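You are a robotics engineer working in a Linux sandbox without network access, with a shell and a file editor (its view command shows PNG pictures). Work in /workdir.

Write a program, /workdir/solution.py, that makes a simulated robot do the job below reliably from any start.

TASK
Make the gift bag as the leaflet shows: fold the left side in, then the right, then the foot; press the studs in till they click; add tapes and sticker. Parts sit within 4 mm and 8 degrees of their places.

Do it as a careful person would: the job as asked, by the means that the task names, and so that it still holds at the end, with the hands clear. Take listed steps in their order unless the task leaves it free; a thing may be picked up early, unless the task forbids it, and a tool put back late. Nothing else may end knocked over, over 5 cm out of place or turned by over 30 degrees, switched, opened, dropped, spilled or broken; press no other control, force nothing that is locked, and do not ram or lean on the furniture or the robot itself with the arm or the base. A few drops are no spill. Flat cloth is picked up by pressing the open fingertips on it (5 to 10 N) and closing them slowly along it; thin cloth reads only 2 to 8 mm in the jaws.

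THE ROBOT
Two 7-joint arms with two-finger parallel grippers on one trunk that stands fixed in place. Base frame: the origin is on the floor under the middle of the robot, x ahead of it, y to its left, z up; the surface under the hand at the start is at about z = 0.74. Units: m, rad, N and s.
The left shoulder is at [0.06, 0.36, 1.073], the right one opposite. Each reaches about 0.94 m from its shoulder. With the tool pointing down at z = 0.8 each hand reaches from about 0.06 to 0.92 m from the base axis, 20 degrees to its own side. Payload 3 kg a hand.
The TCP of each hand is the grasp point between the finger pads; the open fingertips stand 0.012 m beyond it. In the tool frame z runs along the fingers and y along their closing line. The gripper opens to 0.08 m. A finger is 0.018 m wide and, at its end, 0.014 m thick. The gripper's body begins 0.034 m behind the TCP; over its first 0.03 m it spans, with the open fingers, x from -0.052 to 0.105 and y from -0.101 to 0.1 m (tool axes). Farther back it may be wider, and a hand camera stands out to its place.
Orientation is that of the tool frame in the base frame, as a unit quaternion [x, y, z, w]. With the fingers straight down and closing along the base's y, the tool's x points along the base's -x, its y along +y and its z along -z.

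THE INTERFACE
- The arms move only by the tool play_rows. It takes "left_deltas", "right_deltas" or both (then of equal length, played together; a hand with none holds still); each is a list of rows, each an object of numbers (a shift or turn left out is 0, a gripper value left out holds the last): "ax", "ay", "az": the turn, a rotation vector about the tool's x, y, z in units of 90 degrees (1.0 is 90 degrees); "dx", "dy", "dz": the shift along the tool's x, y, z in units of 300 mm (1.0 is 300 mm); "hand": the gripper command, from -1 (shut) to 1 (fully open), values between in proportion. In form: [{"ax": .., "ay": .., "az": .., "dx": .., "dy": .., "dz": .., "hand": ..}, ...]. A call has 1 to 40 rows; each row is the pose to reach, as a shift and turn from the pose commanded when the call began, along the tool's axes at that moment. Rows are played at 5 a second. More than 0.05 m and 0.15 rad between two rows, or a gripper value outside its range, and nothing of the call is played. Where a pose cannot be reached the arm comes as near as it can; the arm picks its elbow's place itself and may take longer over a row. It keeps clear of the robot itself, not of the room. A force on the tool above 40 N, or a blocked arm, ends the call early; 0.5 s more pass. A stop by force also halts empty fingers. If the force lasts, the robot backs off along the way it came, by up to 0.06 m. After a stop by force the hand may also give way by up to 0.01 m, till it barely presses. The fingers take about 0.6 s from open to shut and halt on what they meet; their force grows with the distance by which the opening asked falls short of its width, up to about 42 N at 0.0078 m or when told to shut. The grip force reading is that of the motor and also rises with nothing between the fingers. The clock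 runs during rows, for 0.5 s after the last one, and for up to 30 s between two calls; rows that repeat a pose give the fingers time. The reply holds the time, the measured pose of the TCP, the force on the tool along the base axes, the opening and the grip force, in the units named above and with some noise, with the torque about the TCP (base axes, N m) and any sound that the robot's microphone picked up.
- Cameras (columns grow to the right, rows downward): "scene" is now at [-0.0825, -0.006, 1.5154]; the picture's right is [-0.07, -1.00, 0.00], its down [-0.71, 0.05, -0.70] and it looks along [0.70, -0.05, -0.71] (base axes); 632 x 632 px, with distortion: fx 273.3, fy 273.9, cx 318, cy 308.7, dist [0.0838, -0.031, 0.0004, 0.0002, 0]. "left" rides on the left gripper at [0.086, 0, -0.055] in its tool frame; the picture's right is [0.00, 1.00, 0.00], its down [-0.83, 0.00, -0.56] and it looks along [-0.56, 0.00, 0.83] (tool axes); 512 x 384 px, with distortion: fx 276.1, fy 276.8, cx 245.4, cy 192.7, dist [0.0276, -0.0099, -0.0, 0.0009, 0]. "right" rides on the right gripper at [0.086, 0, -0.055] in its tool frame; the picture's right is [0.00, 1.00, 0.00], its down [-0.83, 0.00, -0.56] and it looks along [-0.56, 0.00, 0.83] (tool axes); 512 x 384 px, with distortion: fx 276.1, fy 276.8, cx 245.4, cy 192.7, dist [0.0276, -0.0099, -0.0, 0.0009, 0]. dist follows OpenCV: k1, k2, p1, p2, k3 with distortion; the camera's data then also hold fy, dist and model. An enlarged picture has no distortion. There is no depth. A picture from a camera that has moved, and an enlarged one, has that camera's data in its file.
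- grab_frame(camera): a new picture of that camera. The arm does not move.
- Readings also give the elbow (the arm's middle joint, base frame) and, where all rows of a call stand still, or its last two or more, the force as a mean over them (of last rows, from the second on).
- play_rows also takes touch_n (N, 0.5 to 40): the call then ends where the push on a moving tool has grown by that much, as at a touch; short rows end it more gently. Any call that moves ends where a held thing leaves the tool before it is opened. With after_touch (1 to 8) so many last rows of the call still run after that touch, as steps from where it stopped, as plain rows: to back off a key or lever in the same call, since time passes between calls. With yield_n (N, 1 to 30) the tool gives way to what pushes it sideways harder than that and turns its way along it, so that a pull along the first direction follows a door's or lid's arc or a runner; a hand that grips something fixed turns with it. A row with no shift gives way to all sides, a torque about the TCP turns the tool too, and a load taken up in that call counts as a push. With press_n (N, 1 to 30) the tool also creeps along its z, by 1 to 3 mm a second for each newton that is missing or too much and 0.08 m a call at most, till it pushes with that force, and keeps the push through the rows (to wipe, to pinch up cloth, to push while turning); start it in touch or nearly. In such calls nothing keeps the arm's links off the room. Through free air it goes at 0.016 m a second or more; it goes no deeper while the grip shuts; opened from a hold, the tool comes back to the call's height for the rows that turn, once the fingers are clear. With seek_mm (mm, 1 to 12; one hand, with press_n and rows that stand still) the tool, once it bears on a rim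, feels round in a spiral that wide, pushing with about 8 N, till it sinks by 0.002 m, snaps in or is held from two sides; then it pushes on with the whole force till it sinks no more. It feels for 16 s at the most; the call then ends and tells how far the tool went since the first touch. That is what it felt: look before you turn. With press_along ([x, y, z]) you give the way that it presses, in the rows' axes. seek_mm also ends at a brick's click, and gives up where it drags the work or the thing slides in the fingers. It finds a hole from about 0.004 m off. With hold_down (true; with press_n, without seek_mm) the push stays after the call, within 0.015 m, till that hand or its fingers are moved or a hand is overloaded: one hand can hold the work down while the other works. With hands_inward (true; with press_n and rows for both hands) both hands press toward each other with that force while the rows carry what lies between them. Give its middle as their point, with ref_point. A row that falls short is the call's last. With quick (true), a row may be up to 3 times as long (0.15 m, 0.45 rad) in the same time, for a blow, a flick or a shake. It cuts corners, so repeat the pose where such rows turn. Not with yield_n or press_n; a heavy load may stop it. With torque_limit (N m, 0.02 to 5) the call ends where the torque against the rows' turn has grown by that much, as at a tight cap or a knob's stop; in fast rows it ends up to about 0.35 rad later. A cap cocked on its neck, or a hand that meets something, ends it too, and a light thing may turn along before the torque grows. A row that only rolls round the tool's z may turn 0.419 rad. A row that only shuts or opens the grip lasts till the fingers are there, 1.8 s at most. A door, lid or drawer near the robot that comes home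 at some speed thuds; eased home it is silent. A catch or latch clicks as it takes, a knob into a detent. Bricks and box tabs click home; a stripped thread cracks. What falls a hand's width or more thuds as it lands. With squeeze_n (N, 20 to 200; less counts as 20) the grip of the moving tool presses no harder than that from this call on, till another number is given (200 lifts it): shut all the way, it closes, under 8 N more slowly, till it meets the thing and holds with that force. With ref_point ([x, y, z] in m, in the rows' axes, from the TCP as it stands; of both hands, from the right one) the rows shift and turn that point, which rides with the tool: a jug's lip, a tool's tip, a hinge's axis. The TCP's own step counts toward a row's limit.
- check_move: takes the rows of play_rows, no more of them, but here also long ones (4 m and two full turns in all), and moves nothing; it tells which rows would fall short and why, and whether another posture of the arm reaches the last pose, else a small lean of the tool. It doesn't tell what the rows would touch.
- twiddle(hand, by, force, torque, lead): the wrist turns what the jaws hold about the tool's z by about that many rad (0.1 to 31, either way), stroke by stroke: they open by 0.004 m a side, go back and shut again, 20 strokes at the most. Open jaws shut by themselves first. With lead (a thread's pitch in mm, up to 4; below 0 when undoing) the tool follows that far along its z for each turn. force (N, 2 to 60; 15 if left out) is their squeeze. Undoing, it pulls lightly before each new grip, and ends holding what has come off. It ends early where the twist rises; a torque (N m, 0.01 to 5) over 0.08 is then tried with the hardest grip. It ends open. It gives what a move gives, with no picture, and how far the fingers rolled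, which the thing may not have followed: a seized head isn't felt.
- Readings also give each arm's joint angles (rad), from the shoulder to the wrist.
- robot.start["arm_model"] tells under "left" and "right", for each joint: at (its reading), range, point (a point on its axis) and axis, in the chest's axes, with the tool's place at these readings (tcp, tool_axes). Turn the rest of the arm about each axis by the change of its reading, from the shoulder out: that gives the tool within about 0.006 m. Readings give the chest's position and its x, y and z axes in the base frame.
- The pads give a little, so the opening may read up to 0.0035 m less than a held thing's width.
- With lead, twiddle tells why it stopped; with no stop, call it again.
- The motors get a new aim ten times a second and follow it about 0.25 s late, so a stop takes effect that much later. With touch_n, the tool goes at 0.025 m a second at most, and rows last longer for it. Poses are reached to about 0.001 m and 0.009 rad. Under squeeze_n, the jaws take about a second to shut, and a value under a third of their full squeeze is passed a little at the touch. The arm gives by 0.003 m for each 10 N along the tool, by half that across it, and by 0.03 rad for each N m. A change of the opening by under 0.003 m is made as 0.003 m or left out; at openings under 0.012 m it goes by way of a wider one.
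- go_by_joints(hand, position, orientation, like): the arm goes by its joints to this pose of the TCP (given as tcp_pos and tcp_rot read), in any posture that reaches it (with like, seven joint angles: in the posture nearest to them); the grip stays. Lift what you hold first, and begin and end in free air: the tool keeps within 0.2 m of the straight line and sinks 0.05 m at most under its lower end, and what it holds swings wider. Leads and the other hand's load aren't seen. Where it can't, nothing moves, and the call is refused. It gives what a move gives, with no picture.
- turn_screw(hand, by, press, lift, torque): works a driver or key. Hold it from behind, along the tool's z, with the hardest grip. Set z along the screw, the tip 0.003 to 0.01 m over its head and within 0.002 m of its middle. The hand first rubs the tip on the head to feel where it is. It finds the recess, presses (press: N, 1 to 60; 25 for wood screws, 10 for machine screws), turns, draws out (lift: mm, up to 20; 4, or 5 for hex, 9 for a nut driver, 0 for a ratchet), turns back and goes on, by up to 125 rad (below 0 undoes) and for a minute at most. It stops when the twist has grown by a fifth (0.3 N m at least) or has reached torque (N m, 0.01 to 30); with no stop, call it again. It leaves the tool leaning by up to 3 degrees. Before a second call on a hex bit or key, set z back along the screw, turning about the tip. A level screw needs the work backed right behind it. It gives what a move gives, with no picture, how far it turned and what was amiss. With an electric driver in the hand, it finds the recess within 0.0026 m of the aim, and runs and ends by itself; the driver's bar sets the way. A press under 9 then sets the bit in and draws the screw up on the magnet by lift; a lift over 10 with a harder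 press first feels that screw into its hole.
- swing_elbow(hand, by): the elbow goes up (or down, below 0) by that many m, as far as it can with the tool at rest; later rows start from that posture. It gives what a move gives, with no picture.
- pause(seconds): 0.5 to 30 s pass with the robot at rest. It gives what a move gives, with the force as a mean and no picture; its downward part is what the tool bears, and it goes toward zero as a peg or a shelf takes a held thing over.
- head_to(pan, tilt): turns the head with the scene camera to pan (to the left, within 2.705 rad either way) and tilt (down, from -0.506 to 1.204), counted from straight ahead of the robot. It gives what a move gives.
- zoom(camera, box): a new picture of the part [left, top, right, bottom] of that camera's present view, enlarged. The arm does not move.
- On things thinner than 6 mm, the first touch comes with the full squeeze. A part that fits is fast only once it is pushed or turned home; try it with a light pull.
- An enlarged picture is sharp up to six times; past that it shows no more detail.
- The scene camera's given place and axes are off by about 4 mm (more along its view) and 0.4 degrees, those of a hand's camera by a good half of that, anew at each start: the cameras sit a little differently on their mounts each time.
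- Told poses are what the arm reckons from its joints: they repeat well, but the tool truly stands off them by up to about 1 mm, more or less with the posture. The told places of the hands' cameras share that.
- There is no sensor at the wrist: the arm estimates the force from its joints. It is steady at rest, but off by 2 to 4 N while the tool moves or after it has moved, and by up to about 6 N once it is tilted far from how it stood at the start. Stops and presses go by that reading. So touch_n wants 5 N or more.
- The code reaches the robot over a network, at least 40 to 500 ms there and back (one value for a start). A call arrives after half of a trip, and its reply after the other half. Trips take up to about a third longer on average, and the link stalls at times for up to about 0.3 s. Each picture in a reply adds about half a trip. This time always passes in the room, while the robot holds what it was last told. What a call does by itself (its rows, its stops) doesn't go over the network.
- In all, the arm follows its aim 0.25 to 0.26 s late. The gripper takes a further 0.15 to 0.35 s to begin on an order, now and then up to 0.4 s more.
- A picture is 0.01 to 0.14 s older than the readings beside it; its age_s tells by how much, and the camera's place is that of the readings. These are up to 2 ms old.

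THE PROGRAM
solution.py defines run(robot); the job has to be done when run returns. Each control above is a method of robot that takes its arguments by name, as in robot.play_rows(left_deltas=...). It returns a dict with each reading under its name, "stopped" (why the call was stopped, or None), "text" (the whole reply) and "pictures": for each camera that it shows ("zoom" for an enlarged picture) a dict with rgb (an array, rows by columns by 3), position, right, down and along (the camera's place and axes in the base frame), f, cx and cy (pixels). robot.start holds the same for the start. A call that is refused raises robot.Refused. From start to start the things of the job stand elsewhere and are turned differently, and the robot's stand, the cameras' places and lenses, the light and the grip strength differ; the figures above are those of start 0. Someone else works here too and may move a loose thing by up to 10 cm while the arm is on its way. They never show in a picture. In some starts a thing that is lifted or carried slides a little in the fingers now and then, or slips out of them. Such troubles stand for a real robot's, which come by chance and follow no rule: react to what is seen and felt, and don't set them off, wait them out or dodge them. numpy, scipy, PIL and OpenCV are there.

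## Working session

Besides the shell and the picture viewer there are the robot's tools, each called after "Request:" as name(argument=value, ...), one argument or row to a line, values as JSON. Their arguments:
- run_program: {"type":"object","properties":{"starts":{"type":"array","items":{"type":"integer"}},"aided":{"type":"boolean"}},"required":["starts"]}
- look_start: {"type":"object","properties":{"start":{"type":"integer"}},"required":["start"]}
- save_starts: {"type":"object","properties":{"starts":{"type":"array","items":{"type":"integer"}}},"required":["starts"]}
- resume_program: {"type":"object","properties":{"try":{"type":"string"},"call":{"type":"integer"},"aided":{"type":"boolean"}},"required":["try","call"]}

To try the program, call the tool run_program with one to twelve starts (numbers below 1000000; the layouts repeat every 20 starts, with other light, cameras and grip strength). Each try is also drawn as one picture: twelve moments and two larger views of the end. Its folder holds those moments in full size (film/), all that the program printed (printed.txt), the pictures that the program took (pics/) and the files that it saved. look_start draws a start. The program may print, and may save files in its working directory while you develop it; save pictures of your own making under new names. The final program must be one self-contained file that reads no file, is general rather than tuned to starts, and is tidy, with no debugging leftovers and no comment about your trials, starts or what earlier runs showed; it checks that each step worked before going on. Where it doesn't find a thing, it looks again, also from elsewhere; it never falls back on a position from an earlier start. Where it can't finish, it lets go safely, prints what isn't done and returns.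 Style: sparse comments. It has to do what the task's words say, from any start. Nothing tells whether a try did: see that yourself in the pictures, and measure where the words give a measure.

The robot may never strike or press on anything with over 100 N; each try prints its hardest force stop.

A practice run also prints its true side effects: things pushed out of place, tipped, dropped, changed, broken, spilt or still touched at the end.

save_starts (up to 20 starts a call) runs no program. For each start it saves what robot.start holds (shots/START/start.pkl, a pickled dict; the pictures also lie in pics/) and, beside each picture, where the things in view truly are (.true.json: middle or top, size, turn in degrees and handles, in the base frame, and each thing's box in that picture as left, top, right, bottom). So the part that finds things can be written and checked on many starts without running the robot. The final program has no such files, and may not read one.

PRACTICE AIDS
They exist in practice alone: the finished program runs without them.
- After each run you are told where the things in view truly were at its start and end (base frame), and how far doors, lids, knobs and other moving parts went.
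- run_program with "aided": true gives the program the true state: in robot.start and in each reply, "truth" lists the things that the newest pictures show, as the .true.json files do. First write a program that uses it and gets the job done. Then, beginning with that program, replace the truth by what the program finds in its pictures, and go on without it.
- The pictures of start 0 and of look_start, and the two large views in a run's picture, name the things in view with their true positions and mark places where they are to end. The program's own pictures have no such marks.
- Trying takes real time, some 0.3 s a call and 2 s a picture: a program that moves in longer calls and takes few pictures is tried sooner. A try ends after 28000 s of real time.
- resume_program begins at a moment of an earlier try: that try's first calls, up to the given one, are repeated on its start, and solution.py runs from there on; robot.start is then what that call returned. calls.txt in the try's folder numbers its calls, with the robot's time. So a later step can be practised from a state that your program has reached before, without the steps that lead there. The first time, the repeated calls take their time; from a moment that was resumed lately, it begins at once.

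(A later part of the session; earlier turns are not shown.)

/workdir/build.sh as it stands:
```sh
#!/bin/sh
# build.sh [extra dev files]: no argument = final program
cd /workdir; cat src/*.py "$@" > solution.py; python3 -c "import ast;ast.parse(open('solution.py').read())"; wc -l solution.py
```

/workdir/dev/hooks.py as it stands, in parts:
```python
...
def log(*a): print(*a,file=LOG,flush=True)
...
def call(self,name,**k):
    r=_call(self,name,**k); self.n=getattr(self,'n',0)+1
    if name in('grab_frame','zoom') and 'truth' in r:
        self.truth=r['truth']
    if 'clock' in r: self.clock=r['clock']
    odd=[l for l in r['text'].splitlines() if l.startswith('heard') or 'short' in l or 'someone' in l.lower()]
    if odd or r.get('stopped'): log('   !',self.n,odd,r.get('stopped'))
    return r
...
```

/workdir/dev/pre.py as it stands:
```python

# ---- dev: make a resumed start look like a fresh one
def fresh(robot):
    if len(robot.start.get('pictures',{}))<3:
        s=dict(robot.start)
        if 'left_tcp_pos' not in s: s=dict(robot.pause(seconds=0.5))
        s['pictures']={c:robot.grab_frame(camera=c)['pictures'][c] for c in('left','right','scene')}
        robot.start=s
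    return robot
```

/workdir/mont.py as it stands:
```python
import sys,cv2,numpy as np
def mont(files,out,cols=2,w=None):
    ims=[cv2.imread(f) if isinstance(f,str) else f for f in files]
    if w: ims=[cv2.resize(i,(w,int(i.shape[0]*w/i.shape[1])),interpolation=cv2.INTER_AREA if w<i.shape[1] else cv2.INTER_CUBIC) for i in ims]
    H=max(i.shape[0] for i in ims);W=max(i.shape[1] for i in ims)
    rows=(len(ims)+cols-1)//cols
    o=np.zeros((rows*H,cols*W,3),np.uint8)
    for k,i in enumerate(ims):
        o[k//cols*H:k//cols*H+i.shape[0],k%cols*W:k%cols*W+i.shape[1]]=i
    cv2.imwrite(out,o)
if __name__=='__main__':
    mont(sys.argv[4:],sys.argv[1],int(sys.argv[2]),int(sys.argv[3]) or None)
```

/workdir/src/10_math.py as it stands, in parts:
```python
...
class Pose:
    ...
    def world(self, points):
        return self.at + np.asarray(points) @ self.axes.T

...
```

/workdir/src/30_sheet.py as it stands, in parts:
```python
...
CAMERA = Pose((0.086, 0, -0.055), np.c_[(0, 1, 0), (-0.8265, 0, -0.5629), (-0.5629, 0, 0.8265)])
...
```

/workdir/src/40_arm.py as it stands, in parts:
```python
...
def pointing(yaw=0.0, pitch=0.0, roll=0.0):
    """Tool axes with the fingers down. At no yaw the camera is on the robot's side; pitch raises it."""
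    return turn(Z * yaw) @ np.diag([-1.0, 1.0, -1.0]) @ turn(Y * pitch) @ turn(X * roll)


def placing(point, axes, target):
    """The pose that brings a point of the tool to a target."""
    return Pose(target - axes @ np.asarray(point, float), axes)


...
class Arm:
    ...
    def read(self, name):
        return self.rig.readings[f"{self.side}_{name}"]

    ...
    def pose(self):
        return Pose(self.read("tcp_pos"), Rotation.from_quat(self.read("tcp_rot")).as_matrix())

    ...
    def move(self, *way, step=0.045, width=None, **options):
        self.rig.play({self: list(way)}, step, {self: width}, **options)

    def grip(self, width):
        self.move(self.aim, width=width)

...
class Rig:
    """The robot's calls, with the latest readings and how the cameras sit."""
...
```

```bash
cd /workdir; cat > lg.sh <<'E'
#!/bin/sh
# lg.sh TRY [pattern to drop]: compact log
grep -v -E "${2:-press |refit}" /workdir/runs/$1*/log.txt | sed -E "s/ true \['', '', ''\]//; s/ +/ /g; s/ fix 3//" | cut -c1-${3:-190}
E
chmod +x lg.sh; ./lg.sh 031_start64 "press |refit|survey"; echo; ./lg.sh 031_start41 | head -90
```

```text
 0 0 >attempt finding the sheet
 18 33 calibrate S(0.562 0.042 -88) err [ 0.2 -0.7 0.2] 0.3 ang [20. 20. 32.] true ['19.7', '19.7', '32.0'] mounts {'left': [0.53, -1.77, -3.36, -0.62, -5.75, 3.51], 'right': [-0.76, -1.01, 
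 18 33 >attempt folding the left side
 24 48 examine at [660.7 234.6 750.5] tilt 2 az -155 misfit 0.48 [7, 11] err [-0.2 0.6 1.5] true tilt 0 others [(180, 0.4), (0, 0.5), (180, 0.5)]
 24 48 grasp_plan yaw -75 pitch -12 room 0.007
 30 56 pick w 0.0125
 35 66 set_aside [700. 360. 749.6] pitch -12
 38 69 >fold 0
 38 69 free_shift [ 0. -40. 0.] cost 0.040 room 0.014
 59 106 >attempt folding the right side
 61 106 >fold 1
 61 106 free_shift [0. 0. 0.] cost 0.000 room 0.044
 82 146 >attempt folding the foot
 84 146 >fold 2
 84 146 free_shift [0. 0. 0.] cost 0.000 room 0.050
 109 199 >attempt setting stud 1
 109 199 free_shift [0. 0. 0.] cost 0.000 room 0.054
 113 207 examine at [483.4 315.4 750. ] tilt 4 az 152 misfit 0.51 [7, 10] err [-0.4 0.3 1. ] true tilt 0 others [(0, 0.5), (180, 0.5), (0, 0.6)]
 113 207 grasp_plan yaw -15 pitch 0 room 0.012
 119 216 pick w 0.0125
 ! 124 ['heard: snap'] None
 125 226 push_home True
 127 229 >attempt setting stud 2
 127 229 free_shift [0. 0. 0.] cost 0.000 room 0.055
 131 236 examine at [642.6 352.5 750.2] tilt 4 az 141 misfit 0.48 [6, 9] err [-0.3 0.4 1.2] true tilt 0 others [(0, 0.5), (180, 0.5), (170, 0.7)]
 131 236 grasp_plan yaw 0 pitch 0 room 0.015
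 137 247 pick w 0.0125
 ! 144 ['heard: snap'] None
 145 258 push_home True
 147 261 >attempt setting stud 3
 147 261 free_shift [0. 0. 0.] cost 0.000 room 0.055
 151 267 examine at [699.8 359.8 750.3] tilt 2 az 135 misfit 0.49 [4, 10] err [-0.1 -0.3 1.3] true tilt 0 others [(180, 0.4), (0, 0.5), (180, 0.5)]
 151 267 grasp_plan yaw 0 pitch 0 room 0.040
 157 277 pick w 0.0125
 ! 164 ['heard: snap'] None
 165 289 push_home True
 167 292 >attempt taking the first tape
 170 298 free_shift [0. 0. 0.] cost 0.000 room 0.052
 176 312 peel w 0.0000
 176 312 >attempt laying the first tape
 176 312 free_shift [0. 0. 0.] cost 0.000 room 0.052
 185 330 >attempt smoothing the first tape
 187 332 label_error seen [ -0. -36.] 0.0 true [(array([ 0.1, -36.1, 5. ]), 0.0)]
 190 345 >attempt taking the second tape
 192 349 free_shift [0. 0. 0.] cost 0.000 room 0.035
 198 363 peel w 0.0000
 198 363 >attempt laying the second tape
 198 363 free_shift [0. 0. 0.] cost 0.000 room 0.035
 207 381 >attempt smoothing the second tape
 209 383 label_error seen [ 3. 80.4] 1.4 true [(array([ 1.8, 81. , 4. ]), 1.0)]
 212 397 >attempt taking the sticker
 215 402 free_shift [0. 0. 0.] cost 0.000 room 0.046
 222 418 peel w 0.0000
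 222 418 >attempt laying the sticker
 222 418 free_shift [0. 0. 0.] cost 0.000 room 0.046
 231 435 >attempt smoothing the sticker
 233 437 label_error seen [-0.5 24. ] 1.7 true [(array([-0.2, 24. , 4. ]), 0.0)]
 236 450 >attempt parking

 0 0 >attempt finding the sheet
 4 4 survey S(0.478 -0.086 -92) err [ 0.3 0.2 -0. ] 0.1 ang [20. 20. 32.] true ['', '19.7', ''] studs [[384, 181], [351, 64], [466, -27]]
 18 35 calibrate S(0.478 -0.086 -92) err [0.1 0.2 0.1] -0.0 ang [20. 20. 32.] true ['19.7', '19.7', '32.0'] mounts {'left': [0.2, -1.19, -4.95, 2.86, -1.2, -2.27], 'right': [-1.52, 1.43, -1.
 18 35 >attempt folding the left side
 20 40 survey S(0.478 -0.086 -92) err [-0.3 0.3 0.1] -0.0 ang [20. 20. 33.] true ['', '19.7', ''] studs [[385, 182], [351, 64], [466, -27]]
 24 50 examine at [465.6 -25.8 750.6] tilt 2 az 123 misfit 0.55 [9, 16] err [0.6 0.1 0.6] true tilt 0 others [(180, 0.5), (170, 0.5), (0, 0.6)]
 24 50 grasp_plan yaw 0 pitch 0 room 0.016
 30 61 pick w 0.0122
 35 71 set_aside [600. 180. 749.5] pitch 1
 39 77 examine at [351.4 65.3 750. ] tilt 2 az 112 misfit 0.50 [10, 13] err [0.4 0.3 1. ] true tilt 0 others [(0, 0.5), (180, 0.5), (10, 0.5)]
 39 77 grasp_plan yaw 0 pitch 0 room 0.013
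 45 88 pick w 0.0122
 50 98 set_aside [400. 260. 749.5] pitch 1
 52 100 survey S(0.478 -0.086 -92) err [-0.2 0.2 0.1] -0.0 ang [20. 20. 33.] true ['', '19.7', ''] studs [[400, 260], [384, 182], [598, 178]]
 52 100 >fold 0
 52 100 free_shift [ 0. -10. 0.] cost 0.010 room 0.018
 74 142 survey S(0.479 -0.086 -92) err [0.3 0.1 0. ] -0.0 ang [173. 19. 32.] true ['', '19.7', ''] studs [[383, 182], [400, 260], [598, 178]]
 74 142 >attempt folding the right side
 75 142 survey S(0.479 -0.086 -92) err [0.4 0.1 0. ] -0.0 ang [174. 19. 32.] true ['', '19.7', ''] studs [[384, 182], [400, 260], [598, 178]]
 75 142 >fold 1
 75 142 free_shift [ 0. 60. 0.] cost 0.060 room -0.010
 75 142 >drag [ 0. 60. 0.]
 85 166 survey S(0.480 -0.022 -92) err [0.8 0.3 0. ] 0.0 ang [174. 20. 32.] studs [[384, 182], [400, 260], [598, 178]]
 85 166 free_shift [0. 0. 0.] cost 0.000 room 0.033
 104 203 survey S(0.480 -0.021 -92) err [1.3 0.2 0. ] 0.2 ang [175. 174. 31.] studs [[384, 182], [400, 260], [598, 178]]
 104 203 >attempt folding the foot
 105 203 survey S(0.480 -0.021 -92) err [1.3 0.1 0. ] 0.2 ang [176. 174. 31.] studs [[384, 182], [400, 260], [598, 178]]
 109 215 examine at [383. 183. 750.7] tilt 1 az 74 misfit 0.64 [23, 12] err [-0. -0. 1.7] true tilt 0 others [(0, 0.6), (180, 0.6), (0, 0.7)]
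 109 215 grasp_plan yaw 0 pitch 0 room 0.006
 115 226 pick w 0.0122
 120 234 set_aside [460. 260. 749.5] pitch -0
 124 240 examine at [599. 180. 750.4] tilt 5 az 127 misfit 0.49 [4, 8] err [ 0.1 -0.2 1.4] true tilt 0 others [(180, 0.4), (0, 0.5), (180, 0.5)]
 124 240 grasp_plan yaw 0 pitch 0 room 0.024
 130 251 >recover 
 134 256 survey S(0.480 -0.021 -92) err [1.3 0.2 0. ] 0.2 ang [176. 174. 31.] studs [[400, 260], [460, 257]]
 136 256 survey S(0.480 -0.021 -92) err [1.3 0.1 0.1] 0.2 ang [176. 174. 31.] studs [[400, 260], [460, 257]]
 136 256 >fold 2
 136 256 free_shift [0. 0. 0.] cost 0.000 room 0.037
 156 299 survey S(0.482 -0.021 -92) err [ 2.5 -0.2 0.1] 0.5 ang [180. 180. 111.] studs [[400, 260], [460, 257]]
 160 311 >attempt setting stud 1
 160 311 free_shift [0. 0. 0.] cost 0.000 room 0.037
 164 319 examine at [399.4 260.8 750.2] tilt 2 az 132 misfit 0.50 [7, 9] err [ 0.4 -0.2 1.2] true tilt 0 others [(180, 0.4), (0, 0.5), (180, 0.5)]
 164 319 grasp_plan yaw 0 pitch 0 room 0.020
 170 330 pick w 0.0120
 ! 177 ['heard: snap'] None
 178 342 push_home True
 180 345 >attempt setting stud 2
 180 345 free_shift [0. 0. 0.] cost 0.000 room 0.036
 184 352 examine at [460. 259.6 750.2] tilt 1 az -175 misfit 0.51 [7, 8] err [0.1 0.6 1.2] true tilt 0 others [(0, 0.5), (180, 0.5), (10, 0.6)]
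 184 352 grasp_plan yaw 0 pitch 0 room 0.019
 190 362 pick w 0.0122
 ! 195 ['heard: snap'] None
 196 372 push_home True
 198 375 >attempt setting stud 3
 198 375 free_shift [0. 0. 0.] cost 0.000 room 0.034
 202 381 survey S(0.484 -0.023 -92) err [ 3.2 -0. 0.1] 0.4 ang [180. 180. 165.] studs []
 234 469 >recover 
 237 474 survey S(0.484 -0.023 -92) err [ 3.2 -0.1 0.1] 0.4 ang [180. 180. 165.] studs []
 237 474 free_shift [0. 0. 0.] cost 0.000 room 0.034
 239 474 survey S(0.484 -0.023 -92) err [ 3.3 -0.1 0.1] 0.4 ang [180. 180. 165.] studs []
 269 562 >recover 
 272 567 survey S(0.484 -0.023 -92) err [ 3.3 -0.1 0.1] 0.4 ang [180. 180. 165.] studs []
 272 567 free_shift [0. 0. 0.] cost 0.000 room 0.034
 274 567 survey S(0.484 -0.023 -92) err [ 3.3 -0.1 0.1] 0.4 ang [180. 180. 165.] studs []
 304 655 >recover 
 307 660 survey S(0.484 -0.023 -92) err [ 3.3 -0.1 0.1] 0.4 ang [180. 180. 165.] studs []
 307 660 free_shift [0. 0. 0.] cost 0.000 room 0.034
 309 660 survey S(0.484 -0.023 -92) err [ 3.3 -0.1 0.1] 0.4 ang [180. 180. 165.] studs []
 339 748 >recover 
 342 754 survey S(0.484 -0.023 -92) err [ 3.3 -0.1 0.1] 0.4 ang [180. 180. 165.] studs []
 342 754 free_shift [0. 0. 0.] cost 0.000 room 0.034
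 344 754 survey S(0.484 -0.023 -92) err [ 3.3 -0.1 0.1] 0.4 ang [180. 180. 165.] studs []
 374 842 >recover 
 377 847 survey S(0.484 -0.023 -92) err [3.2 0. 0.1] 0.4 ang [180. 180. 165.] studs []
 377 847 >attempt parking
```

View /workdir/runs/031_start41/film.png

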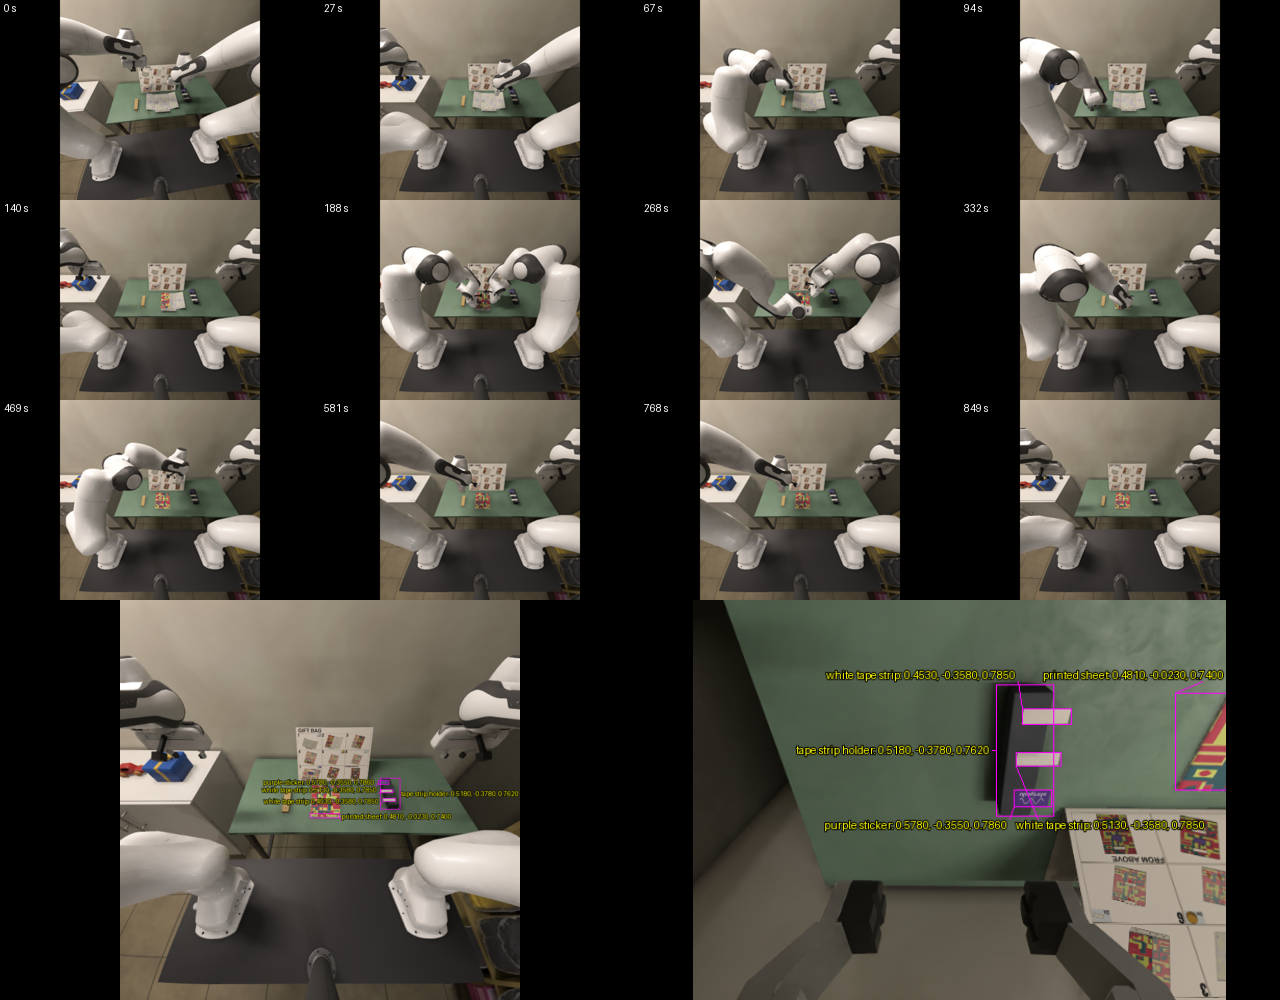

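```bash
cd /workdir/runs/031_start41; sed -n 120,136p calls.txt; ls -tr pics | grep png | sort | sed -n 34,52p | tr '\n' ' '; cat pics/002*.json 2>/dev/null | head -c 600; ls pics | tail -5
```

```text
120 234.3 s play_rows
121 236.4 s play_rows
122 236.8 s zoom
123 240.4 s play_rows
124 240.7 s zoom
125 244.6 s play_rows
126 245.0 s grab_frame
127 246.5 s play_rows
128 248.0 s play_rows
129 249.4 s play_rows
130 250.9 s play_rows
131 252.8 s play_rows
132 256.1 s play_rows
133 256.5 s zoom
134 258.4 s zoom
135 259.0 s zoom
136 261.0 s zoom
149_zoom.png 151_zoom.png 153_left.png 161_zoom.png 162_zoom.png 163_zoom.png 164_zoom.png 167_right.png 172_left.png 186_zoom.png 187_zoom.png 189_left.png 191_left.png 194_zoom.png 196_zoom.png 198_left.png 205_left.png 215_zoom.png 218_zoom.png 423_left.png
425_zoom.json
425_zoom.png
426_zoom.json
426_zoom.png
```

```bash
cd /workdir/runs/031_start41/pics; python3 /workdir/mont.py /tmp/a.png 3 512 149_zoom.png 151_zoom.png 153_left.png 161_zoom.png 162_zoom.png 124_zoom.png
```

```text
[ WARN:0@0.048] global loadsave.cpp:275 findDecoder imread_('124_zoom.png'): can't open/read file: check file path/integrity
Traceback (most recent call last):
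  File "/workdir/mont.py", line 12, in <module>
    mont(sys.argv[4:],sys.argv[1],int(sys.argv[2]),int(sys.argv[3]) or None)
    ~~~~^^^^^^^^^^^^^^^^^^^^^^^^^^^^^^^^^^^^^^^^^^^^^^^^^^^^^^^^^^^^^^^^^^^^
  File "/workdir/mont.py", line 4, in mont
    if w: ims=[cv2.resize(i,(w,int(i.shape[0]*w/i.shape[1])),interpolation=cv2.INTER_AREA if w<i.shape[1] else cv2.INTER_CUBIC) for i in ims]
                                   ^^^^^^^
AttributeError: 'NoneType' object has no attribute 'shape'
```

View /tmp/a.png

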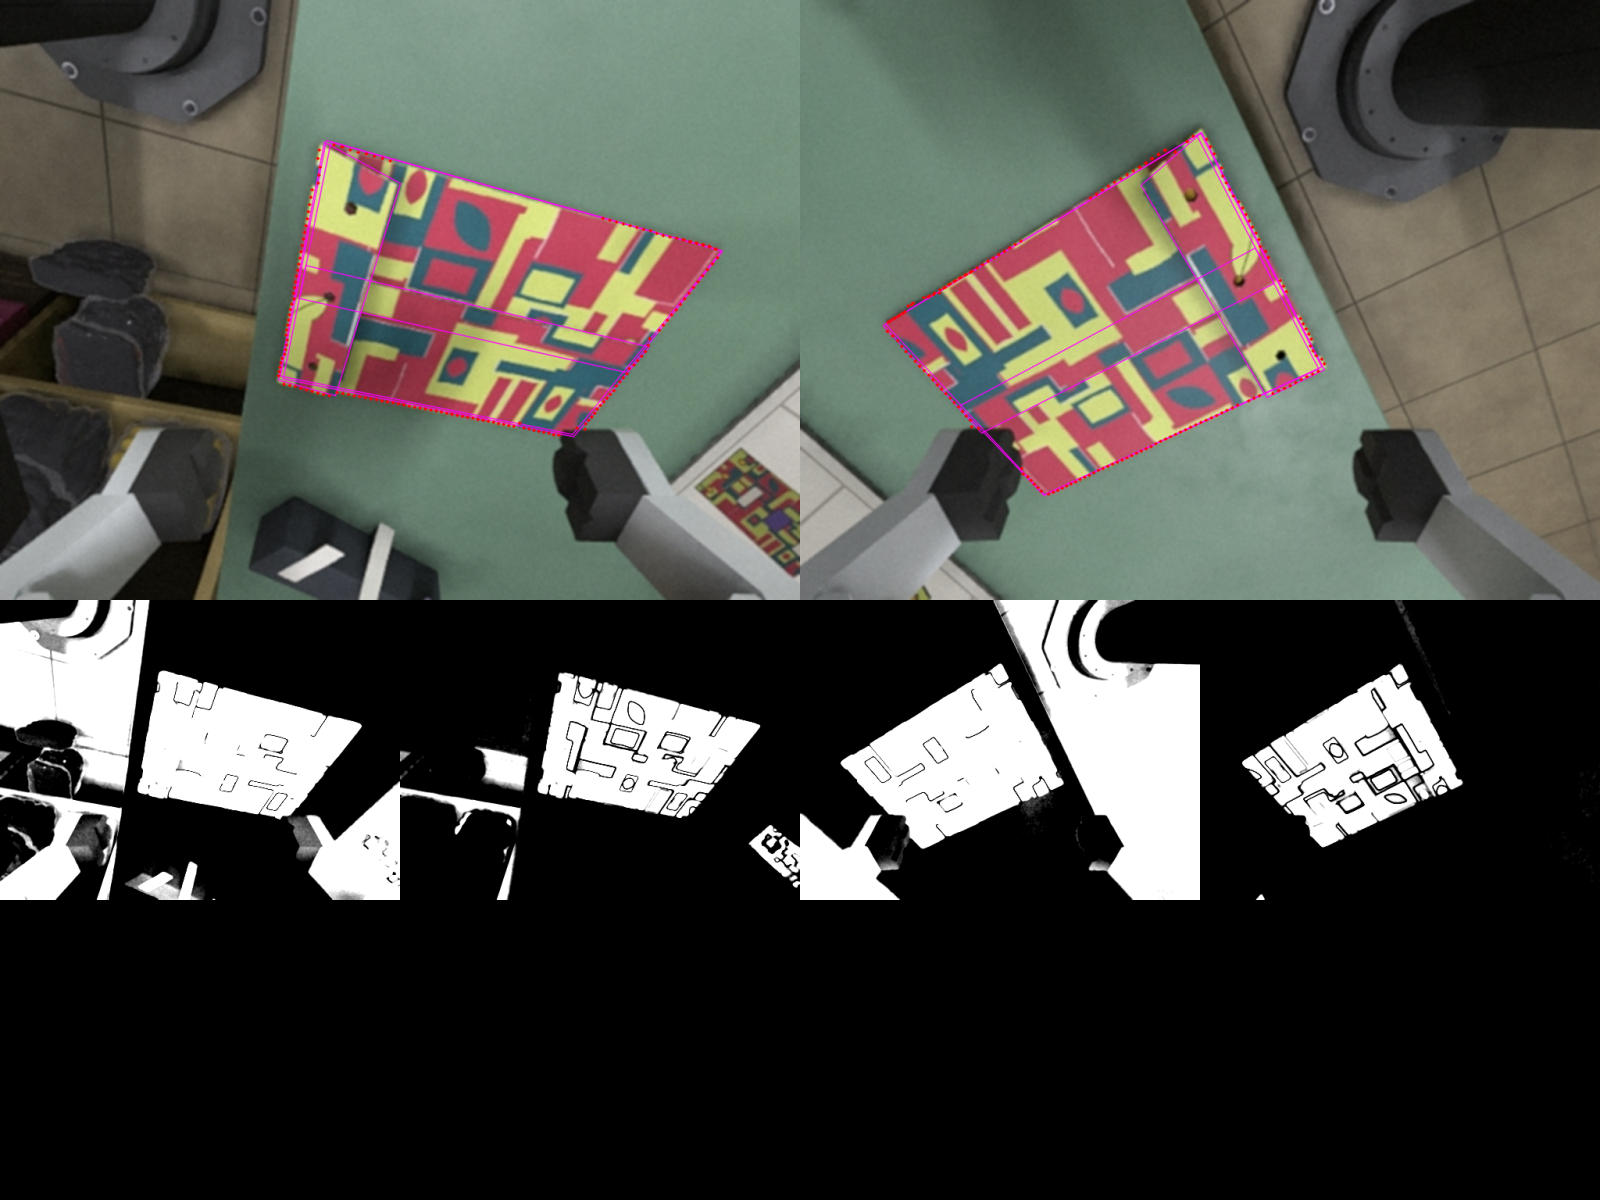

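```bash
cd /workdir/runs/031_start41/pics; python3 /workdir/mont.py /tmp/a.png 3 450 149_zoom.png 151_zoom.png 153_left.png 161_zoom.png 162_zoom.png 198_left.png
```

```text
(no output)
```

View /tmp/a.png

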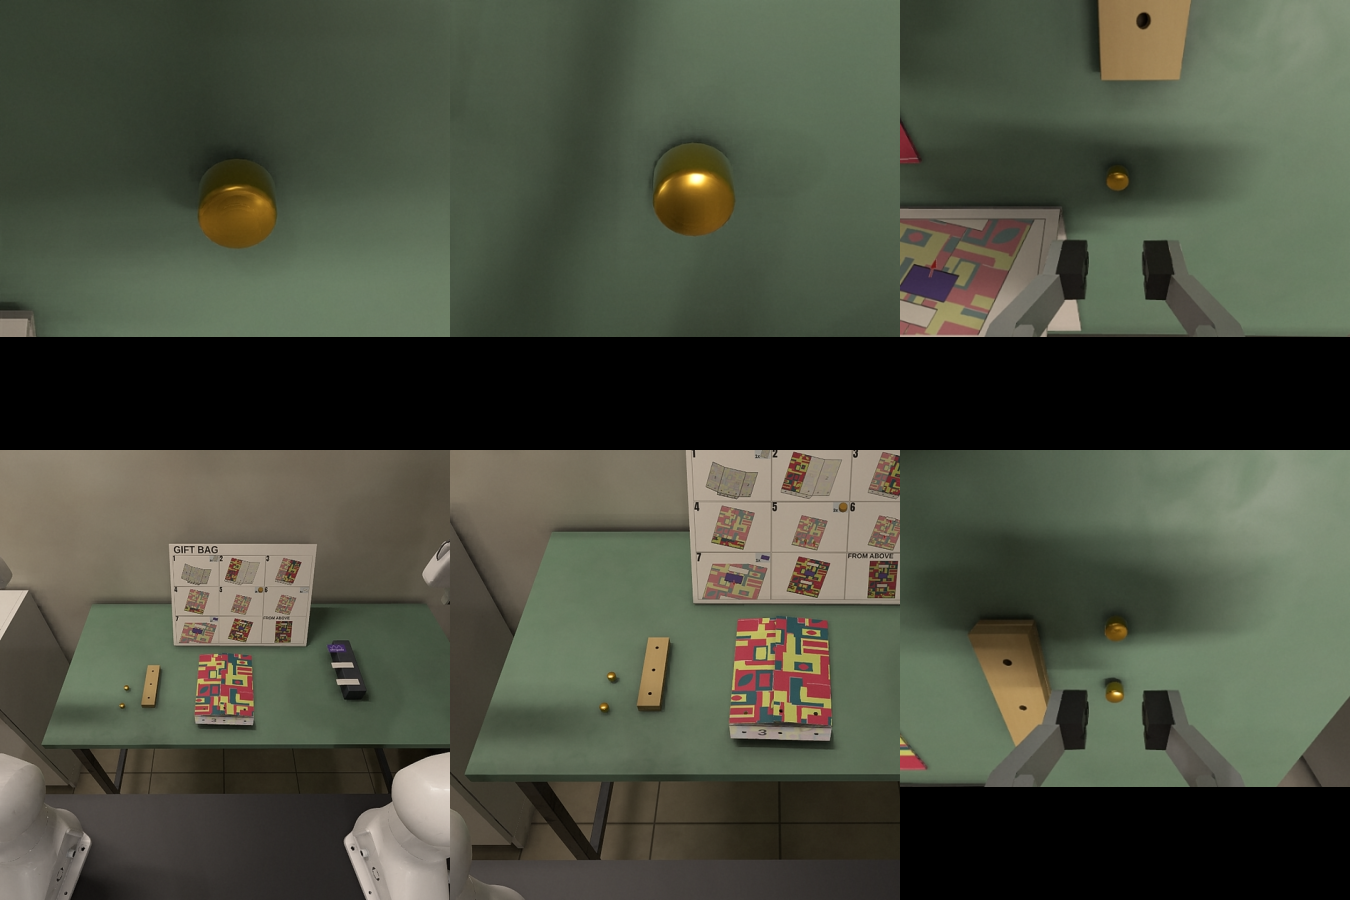

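```bash
cd /workdir; cat > /tmp/x.py <<'E'
def run(robot):
    print({k:v for k,v in robot.start.items() if k.startswith('left')})
    rig=Rig(fresh(robot)); a=rig.left
    def show(t):
        r=robot.grab_frame(camera='left')
        print(t,a.width,a.read('finger_force'),a.pose.at,a.read('contact_force'),[(q['centre'],q['tilt']) for q in r['truth'] if 'gold' in q['name']])
    show('held')
    p=a.aim
    try: a.move(p+Z*0.015,p+Z*0.04,step=0.015)
    except Trouble as t: print(t)
    for k in range(3): show('up'); rig.call('pause',seconds=0.5)
E
./build.sh dev/pre.py /tmp/x.py
```

```text
1522 solution.py
```

Request:
resume_program(
  try="031_start41",
  call=129,
  aided=true,
)

```text
start 41: the program ran to its end; ended at 259 s after 11 calls; force stops 0; side effects: press stud does not stay where it was left; picture: runs/032_start41/film.png
truly, at the start (base frame, m): printed sheet middle [0.478, -0.086, 0.74], turned -92.0 degrees; white tape strip middle [0.453, -0.358, 0.785], turned -90.0 degrees; white tape strip middle [0.513, -0.358, 0.785], turned -90.0 degrees; purple sticker middle [0.578, -0.355, 0.786], turned -90.0 degrees; gold press stud middle [0.465, -0.026, 0.748], turned 18.0 degrees; printed sheet right flap middle [0.475, -0.21, 0.756], turned to 19.7 degrees (shut 180.0, open 0.0); tape strip holder middle [0.518, -0.378, 0.762], turned -90.0 degrees; printed sheet foot flap middle [0.35, -0.082, 0.751], turned to 32.0 degrees (shut 180.0, open 0.0); leaflet middle [0.723, -0.072, 0.873], turned -90.0 degrees; printed sheet left flap middle [0.484, 0.037, 0.756], turned to 19.7 degrees (shut 180.0, open 0.0); stud holder middle [0.468, 0.19, 0.748], turned -90.0 degrees
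truly, at the end (base frame, m): printed sheet middle [0.479, -0.021, 0.74], turned -92.0 degrees; white tape strip middle [0.453, -0.358, 0.785], turned -90.0 degrees; white tape strip middle [0.513, -0.358, 0.785], turned -90.0 degrees; purple sticker middle [0.578, -0.355, 0.786], turned -90.0 degrees; stud holder middle [0.468, 0.19, 0.748], turned -90.0 degrees; printed sheet left flap middle [0.482, 0.013, 0.746], turned to 175.1 degrees (shut 180.0, open 0.0); printed sheet right flap middle [0.48, -0.055, 0.748], turned to 173.8 degrees (shut 180.0, open 0.0); leaflet middle [0.723, -0.072, 0.873], turned -90.0 degrees; printed sheet foot flap middle [0.351, -0.017, 0.751], turned to 32.0 degrees (shut 180.0, open 0.0); tape strip holder middle [0.518, -0.378, 0.762], turned -90.0 degrees
truly, parts that move: printed sheet right flap turns from 180 (shut) to 0 (open) degrees: 19.7 at the start, 19.7 to 180.3 on the way, 173.8 at the end; printed sheet foot flap turns from 180 (shut) to 0 (open) degrees: 32 at the start, 32 to 32 on the way, 32 at the end; printed sheet left flap turns from 180 (shut) to 0 (open) degrees: 19.7 at the start, 19.7 to 180.3 on the way, 175.1 at the end
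{'left_tcp_pos': [0.5986, 0.1786, 0.7598], 'left_tcp_rot': [0.002, 1.0, -0.002, 0.002], 'left_contact_force': [-1.2, 1.0, 0.7], 'left_mean force': [-1.18, 0.95, 0.77], 'left_wrist_torque': [0.12, -0.11, 0.09], 'left_width': 0.0, 'left_finger_force': 31.2, 'left_joint angles': [0.44, 0.614, -0.103, 2.114, 0.152, 0.415, 0.213], 'left_elbow': [0.289, 0.2609, 1.2842], "left joints allow a turn about the tool's z of": [4.712, -2.443]}
held 0.0 31.2 [0.5986 0.1786 0.7598] [-1.2, 1.0, 0.7] []
up 0.0 31.1 [0.5986 0.1791 0.7998] [-0.2, -0.9, 0.4] []
up 0.0 31.8 [0.5986 0.1792 0.7995] [-0.2, -0.8, 0.5] []
up 0.0 31.0 [0.5986 0.1792 0.7995] [-0.2, -0.8, 0.4] []
```

```bash
cd /workdir; cat > /tmp/x.py <<'E'
def run(robot):
    rig=Rig(fresh(robot)); a=rig.left
    def show(t):
        r=robot.grab_frame(camera='left')
        print(t,a.width,a.read('finger_force'),a.pose.at,a.read('contact_force'),[(q['centre'],q['tilt']) for q in r['truth'] if 'gold' in q['name']])
    show('before')
    for w in (0.02,0.016,0.013,0.008,0.0):
        try: a.grip(w)
        except Trouble as t: print(t)
        show(w)
E
./build.sh dev/pre.py /tmp/x.py
```

```text
1521 solution.py
```

Request:
resume_program(
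  try="031_start41",
  call=128,
  aided=true,
)

```text
start 41: the program ran to its end; ended at 261 s after 14 calls; force stops 0; side effects: none; picture: runs/033_start41/film.png
truly, at the start (base frame, m): printed sheet middle [0.478, -0.086, 0.74], turned -92.0 degrees; white tape strip middle [0.453, -0.358, 0.785], turned -90.0 degrees; white tape strip middle [0.513, -0.358, 0.785], turned -90.0 degrees; purple sticker middle [0.578, -0.355, 0.786], turned -90.0 degrees; gold press stud middle [0.465, -0.026, 0.748], turned 18.0 degrees; printed sheet right flap middle [0.475, -0.21, 0.756], turned to 19.7 degrees (shut 180.0, open 0.0); tape strip holder middle [0.518, -0.378, 0.762], turned -90.0 degrees; printed sheet foot flap middle [0.35, -0.082, 0.751], turned to 32.0 degrees (shut 180.0, open 0.0); leaflet middle [0.723, -0.072, 0.873], turned -90.0 degrees; printed sheet left flap middle [0.484, 0.037, 0.756], turned to 19.7 degrees (shut 180.0, open 0.0); stud holder middle [0.468, 0.19, 0.748], turned -90.0 degrees
truly, at the end (base frame, m): printed sheet middle [0.479, -0.021, 0.74], turned -92.0 degrees; white tape strip middle [0.453, -0.358, 0.785], turned -90.0 degrees; white tape strip middle [0.513, -0.358, 0.785], turned -90.0 degrees; purple sticker middle [0.578, -0.355, 0.786], turned -90.0 degrees; stud holder middle [0.468, 0.19, 0.748], turned -90.0 degrees; printed sheet left flap middle [0.482, 0.013, 0.746], turned to 175.1 degrees (shut 180.0, open 0.0); printed sheet right flap middle [0.48, -0.055, 0.748], turned to 173.8 degrees (shut 180.0, open 0.0); leaflet middle [0.723, -0.072, 0.873], turned -90.0 degrees; printed sheet foot flap middle [0.351, -0.017, 0.751], turned to 32.0 degrees (shut 180.0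, open 0.0); tape strip holder middle [0.518, -0.378, 0.762], turned -90.0 degrees
truly, parts that move: printed sheet right flap turns from 180 (shut) to 0 (open) degrees: 19.7 at the start, 19.7 to 180.3 on the way, 173.8 at the end; printed sheet foot flap turns from 180 (shut) to 0 (open) degrees: 32 at the start, 32 to 32 on the way, 32 at the end; printed sheet left flap turns from 180 (shut) to 0 (open) degrees: 19.7 at the start, 19.7 to 180.3 on the way, 175.1 at the end
before 0.0241 0.0 [0.5987 0.1786 0.7597] [-1.3, 0.9, 0.8] []
0.02 0.0202 0.1 [0.5986 0.1786 0.7598] [-1.2, 1.0, 0.8] []
0.016 0.0162 0.1 [0.5986 0.1786 0.7598] [-1.2, 1.0, 0.7] []
0.013 0.0132 0.2 [0.5986 0.1787 0.7598] [-1.2, 0.9, 0.8] []
0.008 0.0084 0.1 [0.5986 0.1787 0.7598] [-1.1, 0.8, 0.8] []
0.0 0.0 30.4 [0.5986 0.1787 0.7598] [-1.1, 0.9, 0.8] []
```

```bash
cd /workdir; ls runs/033_start41/pics; python3 mont.py /tmp/a.png 3 500 $(ls runs/033_start41/pics/*_left.png | head -2) $(ls runs/033_start41/pics/*_scene.png | head -1)
```

```text
158_left.json
158_left.png
159_right.json
159_right.png
161_scene.json
161_scene.png
162_left.json
162_left.png
164_left.json
164_left.png
166_left.json
166_left.png
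168_left.json
168_left.png
170_left.json
170_left.png
172_left.json
172_left.png
```

View /tmp/a.png

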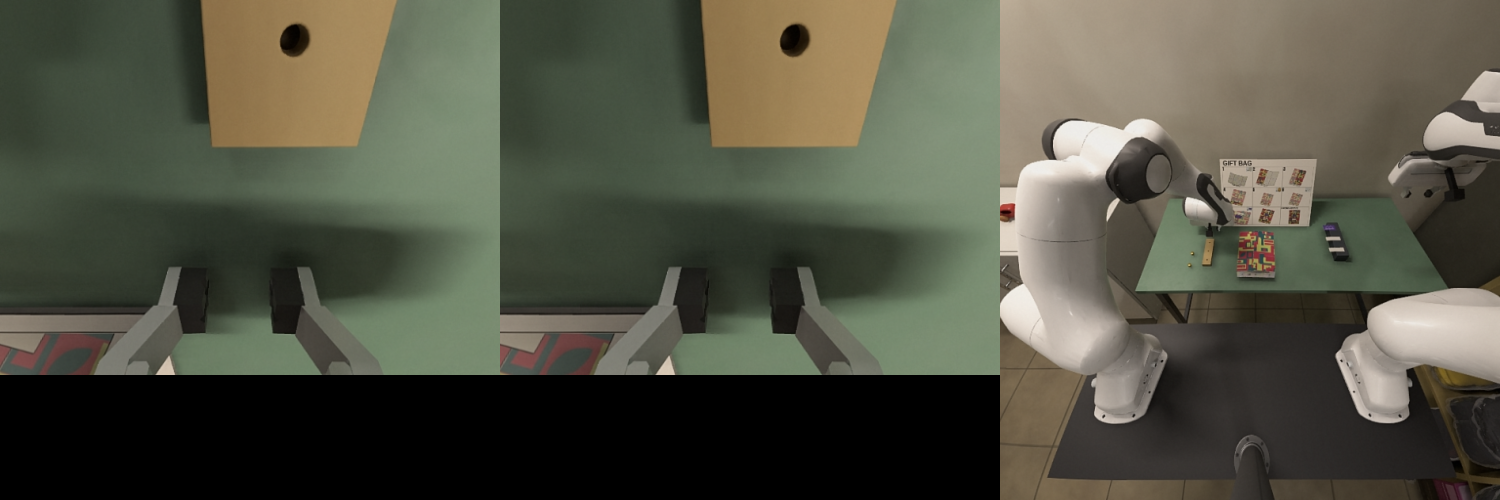

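```bash
cd /workdir; cat > /tmp/x.py <<'E'
def run(robot):
    rig=Rig(fresh(robot)); a=rig.left
    def show(t):
        r=robot.grab_frame(camera='left')
        print(t,[(q['centre'],q['tilt']) for q in r['truth'] if 'gold' in q['name']])
    a.move(a.aim+Z*0.06,a.aim+np.array([-.03,.12,.12]))
    for tgt,yaw,pitch,d in (((.70,.15,.745),-1.57,-0.3,.27),((.74,.12,.745),-2.0,-0.4,.3)):
        a.move(placing(CAMERA.world(Z*d),pointing(yaw,pitch),np.array(tgt))); show(tgt)
E
./build.sh dev/pre.py /tmp/x.py
```

```text
1519 solution.py
```

Request:
resume_program(
  try="031_start41",
  call=128,
  aided=true,
)

```text
start 41: the program crashed; ended at 257 s after 7 calls; force stops 1, the hardest at 99 N; side effects: none; picture: runs/034_start41/film.png
truly, at the start (base frame, m): printed sheet middle [0.478, -0.086, 0.74], turned -92.0 degrees; white tape strip middle [0.453, -0.358, 0.785], turned -90.0 degrees; white tape strip middle [0.513, -0.358, 0.785], turned -90.0 degrees; purple sticker middle [0.578, -0.355, 0.786], turned -90.0 degrees; gold press stud middle [0.465, -0.026, 0.748], turned 18.0 degrees; printed sheet right flap middle [0.475, -0.21, 0.756], turned to 19.7 degrees (shut 180.0, open 0.0); tape strip holder middle [0.518, -0.378, 0.762], turned -90.0 degrees; printed sheet foot flap middle [0.35, -0.082, 0.751], turned to 32.0 degrees (shut 180.0, open 0.0); leaflet middle [0.723, -0.072, 0.873], turned -90.0 degrees; printed sheet left flap middle [0.484, 0.037, 0.756], turned to 19.7 degrees (shut 180.0, open 0.0); stud holder middle [0.468, 0.19, 0.748], turned -90.0 degrees
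truly, at the end (base frame, m): printed sheet middle [0.479, -0.021, 0.74], turned -92.0 degrees; white tape strip middle [0.453, -0.358, 0.785], turned -90.0 degrees; white tape strip middle [0.513, -0.358, 0.785], turned -90.0 degrees; purple sticker middle [0.578, -0.355, 0.786], turned -90.0 degrees; stud holder middle [0.468, 0.19, 0.748], turned -90.0 degrees; leaflet middle [0.723, -0.072, 0.873], turned -90.0 degrees; tape strip holder middle [0.518, -0.378, 0.762], turned -90.0 degrees; printed sheet left flap middle [0.482, 0.013, 0.746], turned to 175.1 degrees (shut 180.0, open 0.0); printed sheet right flap middle [0.48, -0.055, 0.748], turned to 173.8 degrees (shut 180.0, open 0.0)
truly, parts that move: printed sheet right flap turns from 180 (shut) to 0 (open) degrees: 19.7 at the start, 19.7 to 173.8 on the way, 173.8 at the end; printed sheet foot flap turns from 180 (shut) to 0 (open) degrees: 32 at the start, 32 to 32 on the way, 32 at the end; printed sheet left flap turns from 180 (shut) to 0 (open) degrees: 19.7 at the start, 19.7 to 175.1 on the way, 175.1 at the end
(0.7, 0.15, 0.745) []
Traceback (most recent call last):
  File "solution.py", line 1519, in run
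    a.move(placing(CAMERA.world(Z*d),pointing(yaw,pitch),np.array(tgt))); show(tgt)
    ~~~~~~^^^^^^^^^^^^^^^^^^^^^^^^^^^^^^^^^^^^^^^^^^^^^^^^^^^^^^^^^^^^^^
  File "solution.py", line 729, in move
    self.rig.play({self: list(way)}, step, {self: width}, **options)
    ~~~~~~~~~~~~~^^^^^^^^^^^^^^^^^^^^^^^^^^^^^^^^^^^^^^^^^^^^^^^^^^^
  File "solution.py", line 797, in play
    raise Trouble(f"the move stopped ({stopped})")
<run_path>.Trouble: the move stopped (stopped in row 4 (left hand): the force on the tool passed its limit at 99 N (the readings are from after the stop); the commanded pose is now the measured one)
```

```bash
cd /workdir; python3 mont.py /tmp/a.png 2 600 $(ls runs/034_start41/pics/*_left.png | tail -2)
```

```text
(no output)
```

View /tmp/a.png

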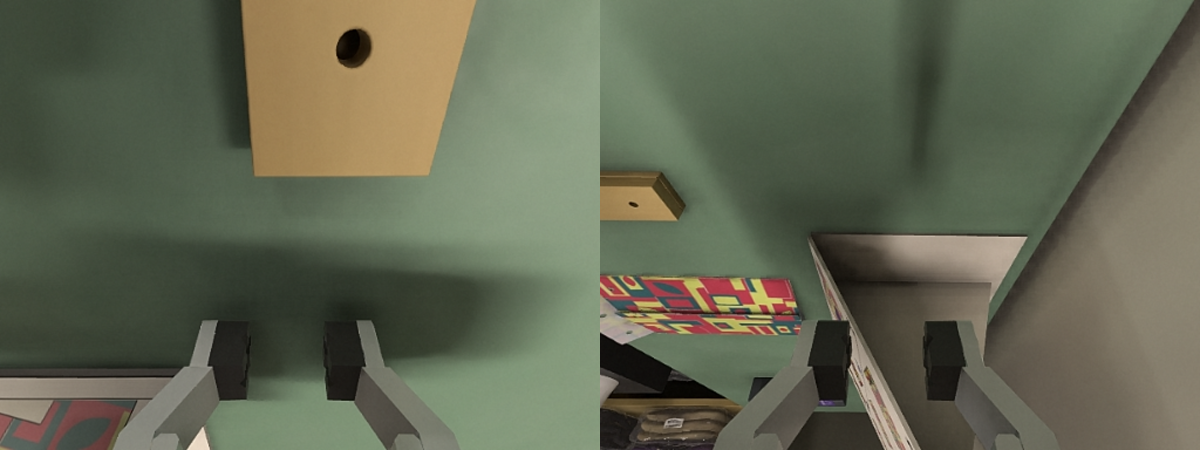

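```bash
cd /workdir; cat > /tmp/x.py <<'E'
def run(robot):
    rig=Rig(fresh(robot)); a=rig.left
    def show(t):
        for c in ('left','scene'):
            r=robot.grab_frame(camera=c)
            print(t,c,a.pose.at,[(q['centre'],q['tilt']) for q in r['truth'] if 'gold' in q['name']])
    show(0)
    for k in range(4):
        a.move(a.aim+Z*-0.01); show(k+1)
E
./build.sh dev/pre.py /tmp/x.py
```

```text
1520 solution.py
```

Request:
resume_program(
  try="031_start41",
  call=126,
  aided=true,
)

```text
start 41: the program ran to its end; ended at 257 s after 17 calls; force stops 0; side effects: none; picture: runs/035_start41/film.png
truly, at the start (base frame, m): printed sheet middle [0.478, -0.086, 0.74], turned -92.0 degrees; white tape strip middle [0.453, -0.358, 0.785], turned -90.0 degrees; white tape strip middle [0.513, -0.358, 0.785], turned -90.0 degrees; purple sticker middle [0.578, -0.355, 0.786], turned -90.0 degrees; gold press stud middle [0.465, -0.026, 0.748], turned 18.0 degrees; printed sheet right flap middle [0.475, -0.21, 0.756], turned to 19.7 degrees (shut 180.0, open 0.0); tape strip holder middle [0.518, -0.378, 0.762], turned -90.0 degrees; printed sheet foot flap middle [0.35, -0.082, 0.751], turned to 32.0 degrees (shut 180.0, open 0.0); leaflet middle [0.723, -0.072, 0.873], turned -90.0 degrees; printed sheet left flap middle [0.484, 0.037, 0.756], turned to 19.7 degrees (shut 180.0, open 0.0); stud holder middle [0.468, 0.19, 0.748], turned -90.0 degrees
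truly, at the end (base frame, m): printed sheet middle [0.479, -0.021, 0.74], turned -92.0 degrees; white tape strip middle [0.453, -0.358, 0.785], turned -90.0 degrees; white tape strip middle [0.513, -0.358, 0.785], turned -90.0 degrees; purple sticker middle [0.578, -0.355, 0.786], turned -90.0 degrees; gold press stud middle [0.525, 0.125, 0.747], turned -162.0 degrees; stud holder middle [0.468, 0.19, 0.748], turned -90.0 degrees; printed sheet left flap middle [0.482, 0.013, 0.746], turned to 175.1 degrees (shut 180.0, open 0.0); printed sheet right flap middle [0.48, -0.055, 0.748], turned to 173.8 degrees (shut 180.0, open 0.0); leaflet middle [0.723, -0.072, 0.873], turned -90.0 degrees; printed sheet foot flap middle [0.351, -0.017, 0.751], turned to 32.0 degrees (shut 180.0, open 0.0); tape strip holder middle [0.518, -0.378, 0.762], turned -90.0 degrees
truly, parts that move: printed sheet right flap turns from 180 (shut) to 0 (open) degrees: 19.7 at the start, 19.7 to 180.3 on the way, 173.8 at the end; printed sheet foot flap turns from 180 (shut) to 0 (open) degrees: 32 at the start, 32 to 32 on the way, 32 at the end; printed sheet left flap turns from 180 (shut) to 0 (open) degrees: 19.7 at the start, 19.7 to 180.3 on the way, 175.1 at the end
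0 left [0.5986 0.1792 0.8142] [([0.599, 0.18, 0.747], 0)]
0 scene [0.5986 0.1792 0.8142] [([0.599, 0.18, 0.747], 0)]
1 left [0.5986 0.1788 0.8047] [([0.535, 0.139, 0.769], 132)]
1 scene [0.5986 0.1788 0.8047] [([0.526, 0.126, 0.748], 173)]
2 left [0.5983 0.1789 0.7942] [([0.525, 0.125, 0.747], 180)]
2 scene [0.5983 0.1789 0.7942] [([0.525, 0.125, 0.747], 180)]
3 left [0.5983 0.1789 0.7849] [([0.525, 0.125, 0.747], 180)]
3 scene [0.5983 0.1789 0.7849] [([0.525, 0.125, 0.747], 180)]
4 left [0.5988 0.1788 0.7743] [([0.525, 0.125, 0.747], 180)]
4 scene [0.5988 0.1788 0.7743] [([0.525, 0.125, 0.747], 180)]
```

```bash
cd /workdir; cat > /tmp/x.py <<'E'
def run(robot):
    def show(t,cs=('left','scene','right')):
        for c in cs:
            r=robot.grab_frame(camera=c)
            print(t,c,[(q['centre'],q['tilt']) for q in r['truth'] if 'gold' in q['name']])
    print([(q['centre'],q['tilt']) for q in robot.start.get('truth',[]) if 'gold' in q['name']], robot.start['text'][-300:])
    show(0)
    for box in ([100,200,330,430],[300,200,530,430],[150,380,400,630],[0,330,250,580]):
        r=robot.zoom(camera='scene',box=box); print(box,[(q['centre'],q['tilt']) for q in r['truth'] if 'gold' in q['name']])
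E
./build.sh dev/pre.py /tmp/x.py
```

```text
1520 solution.py
```

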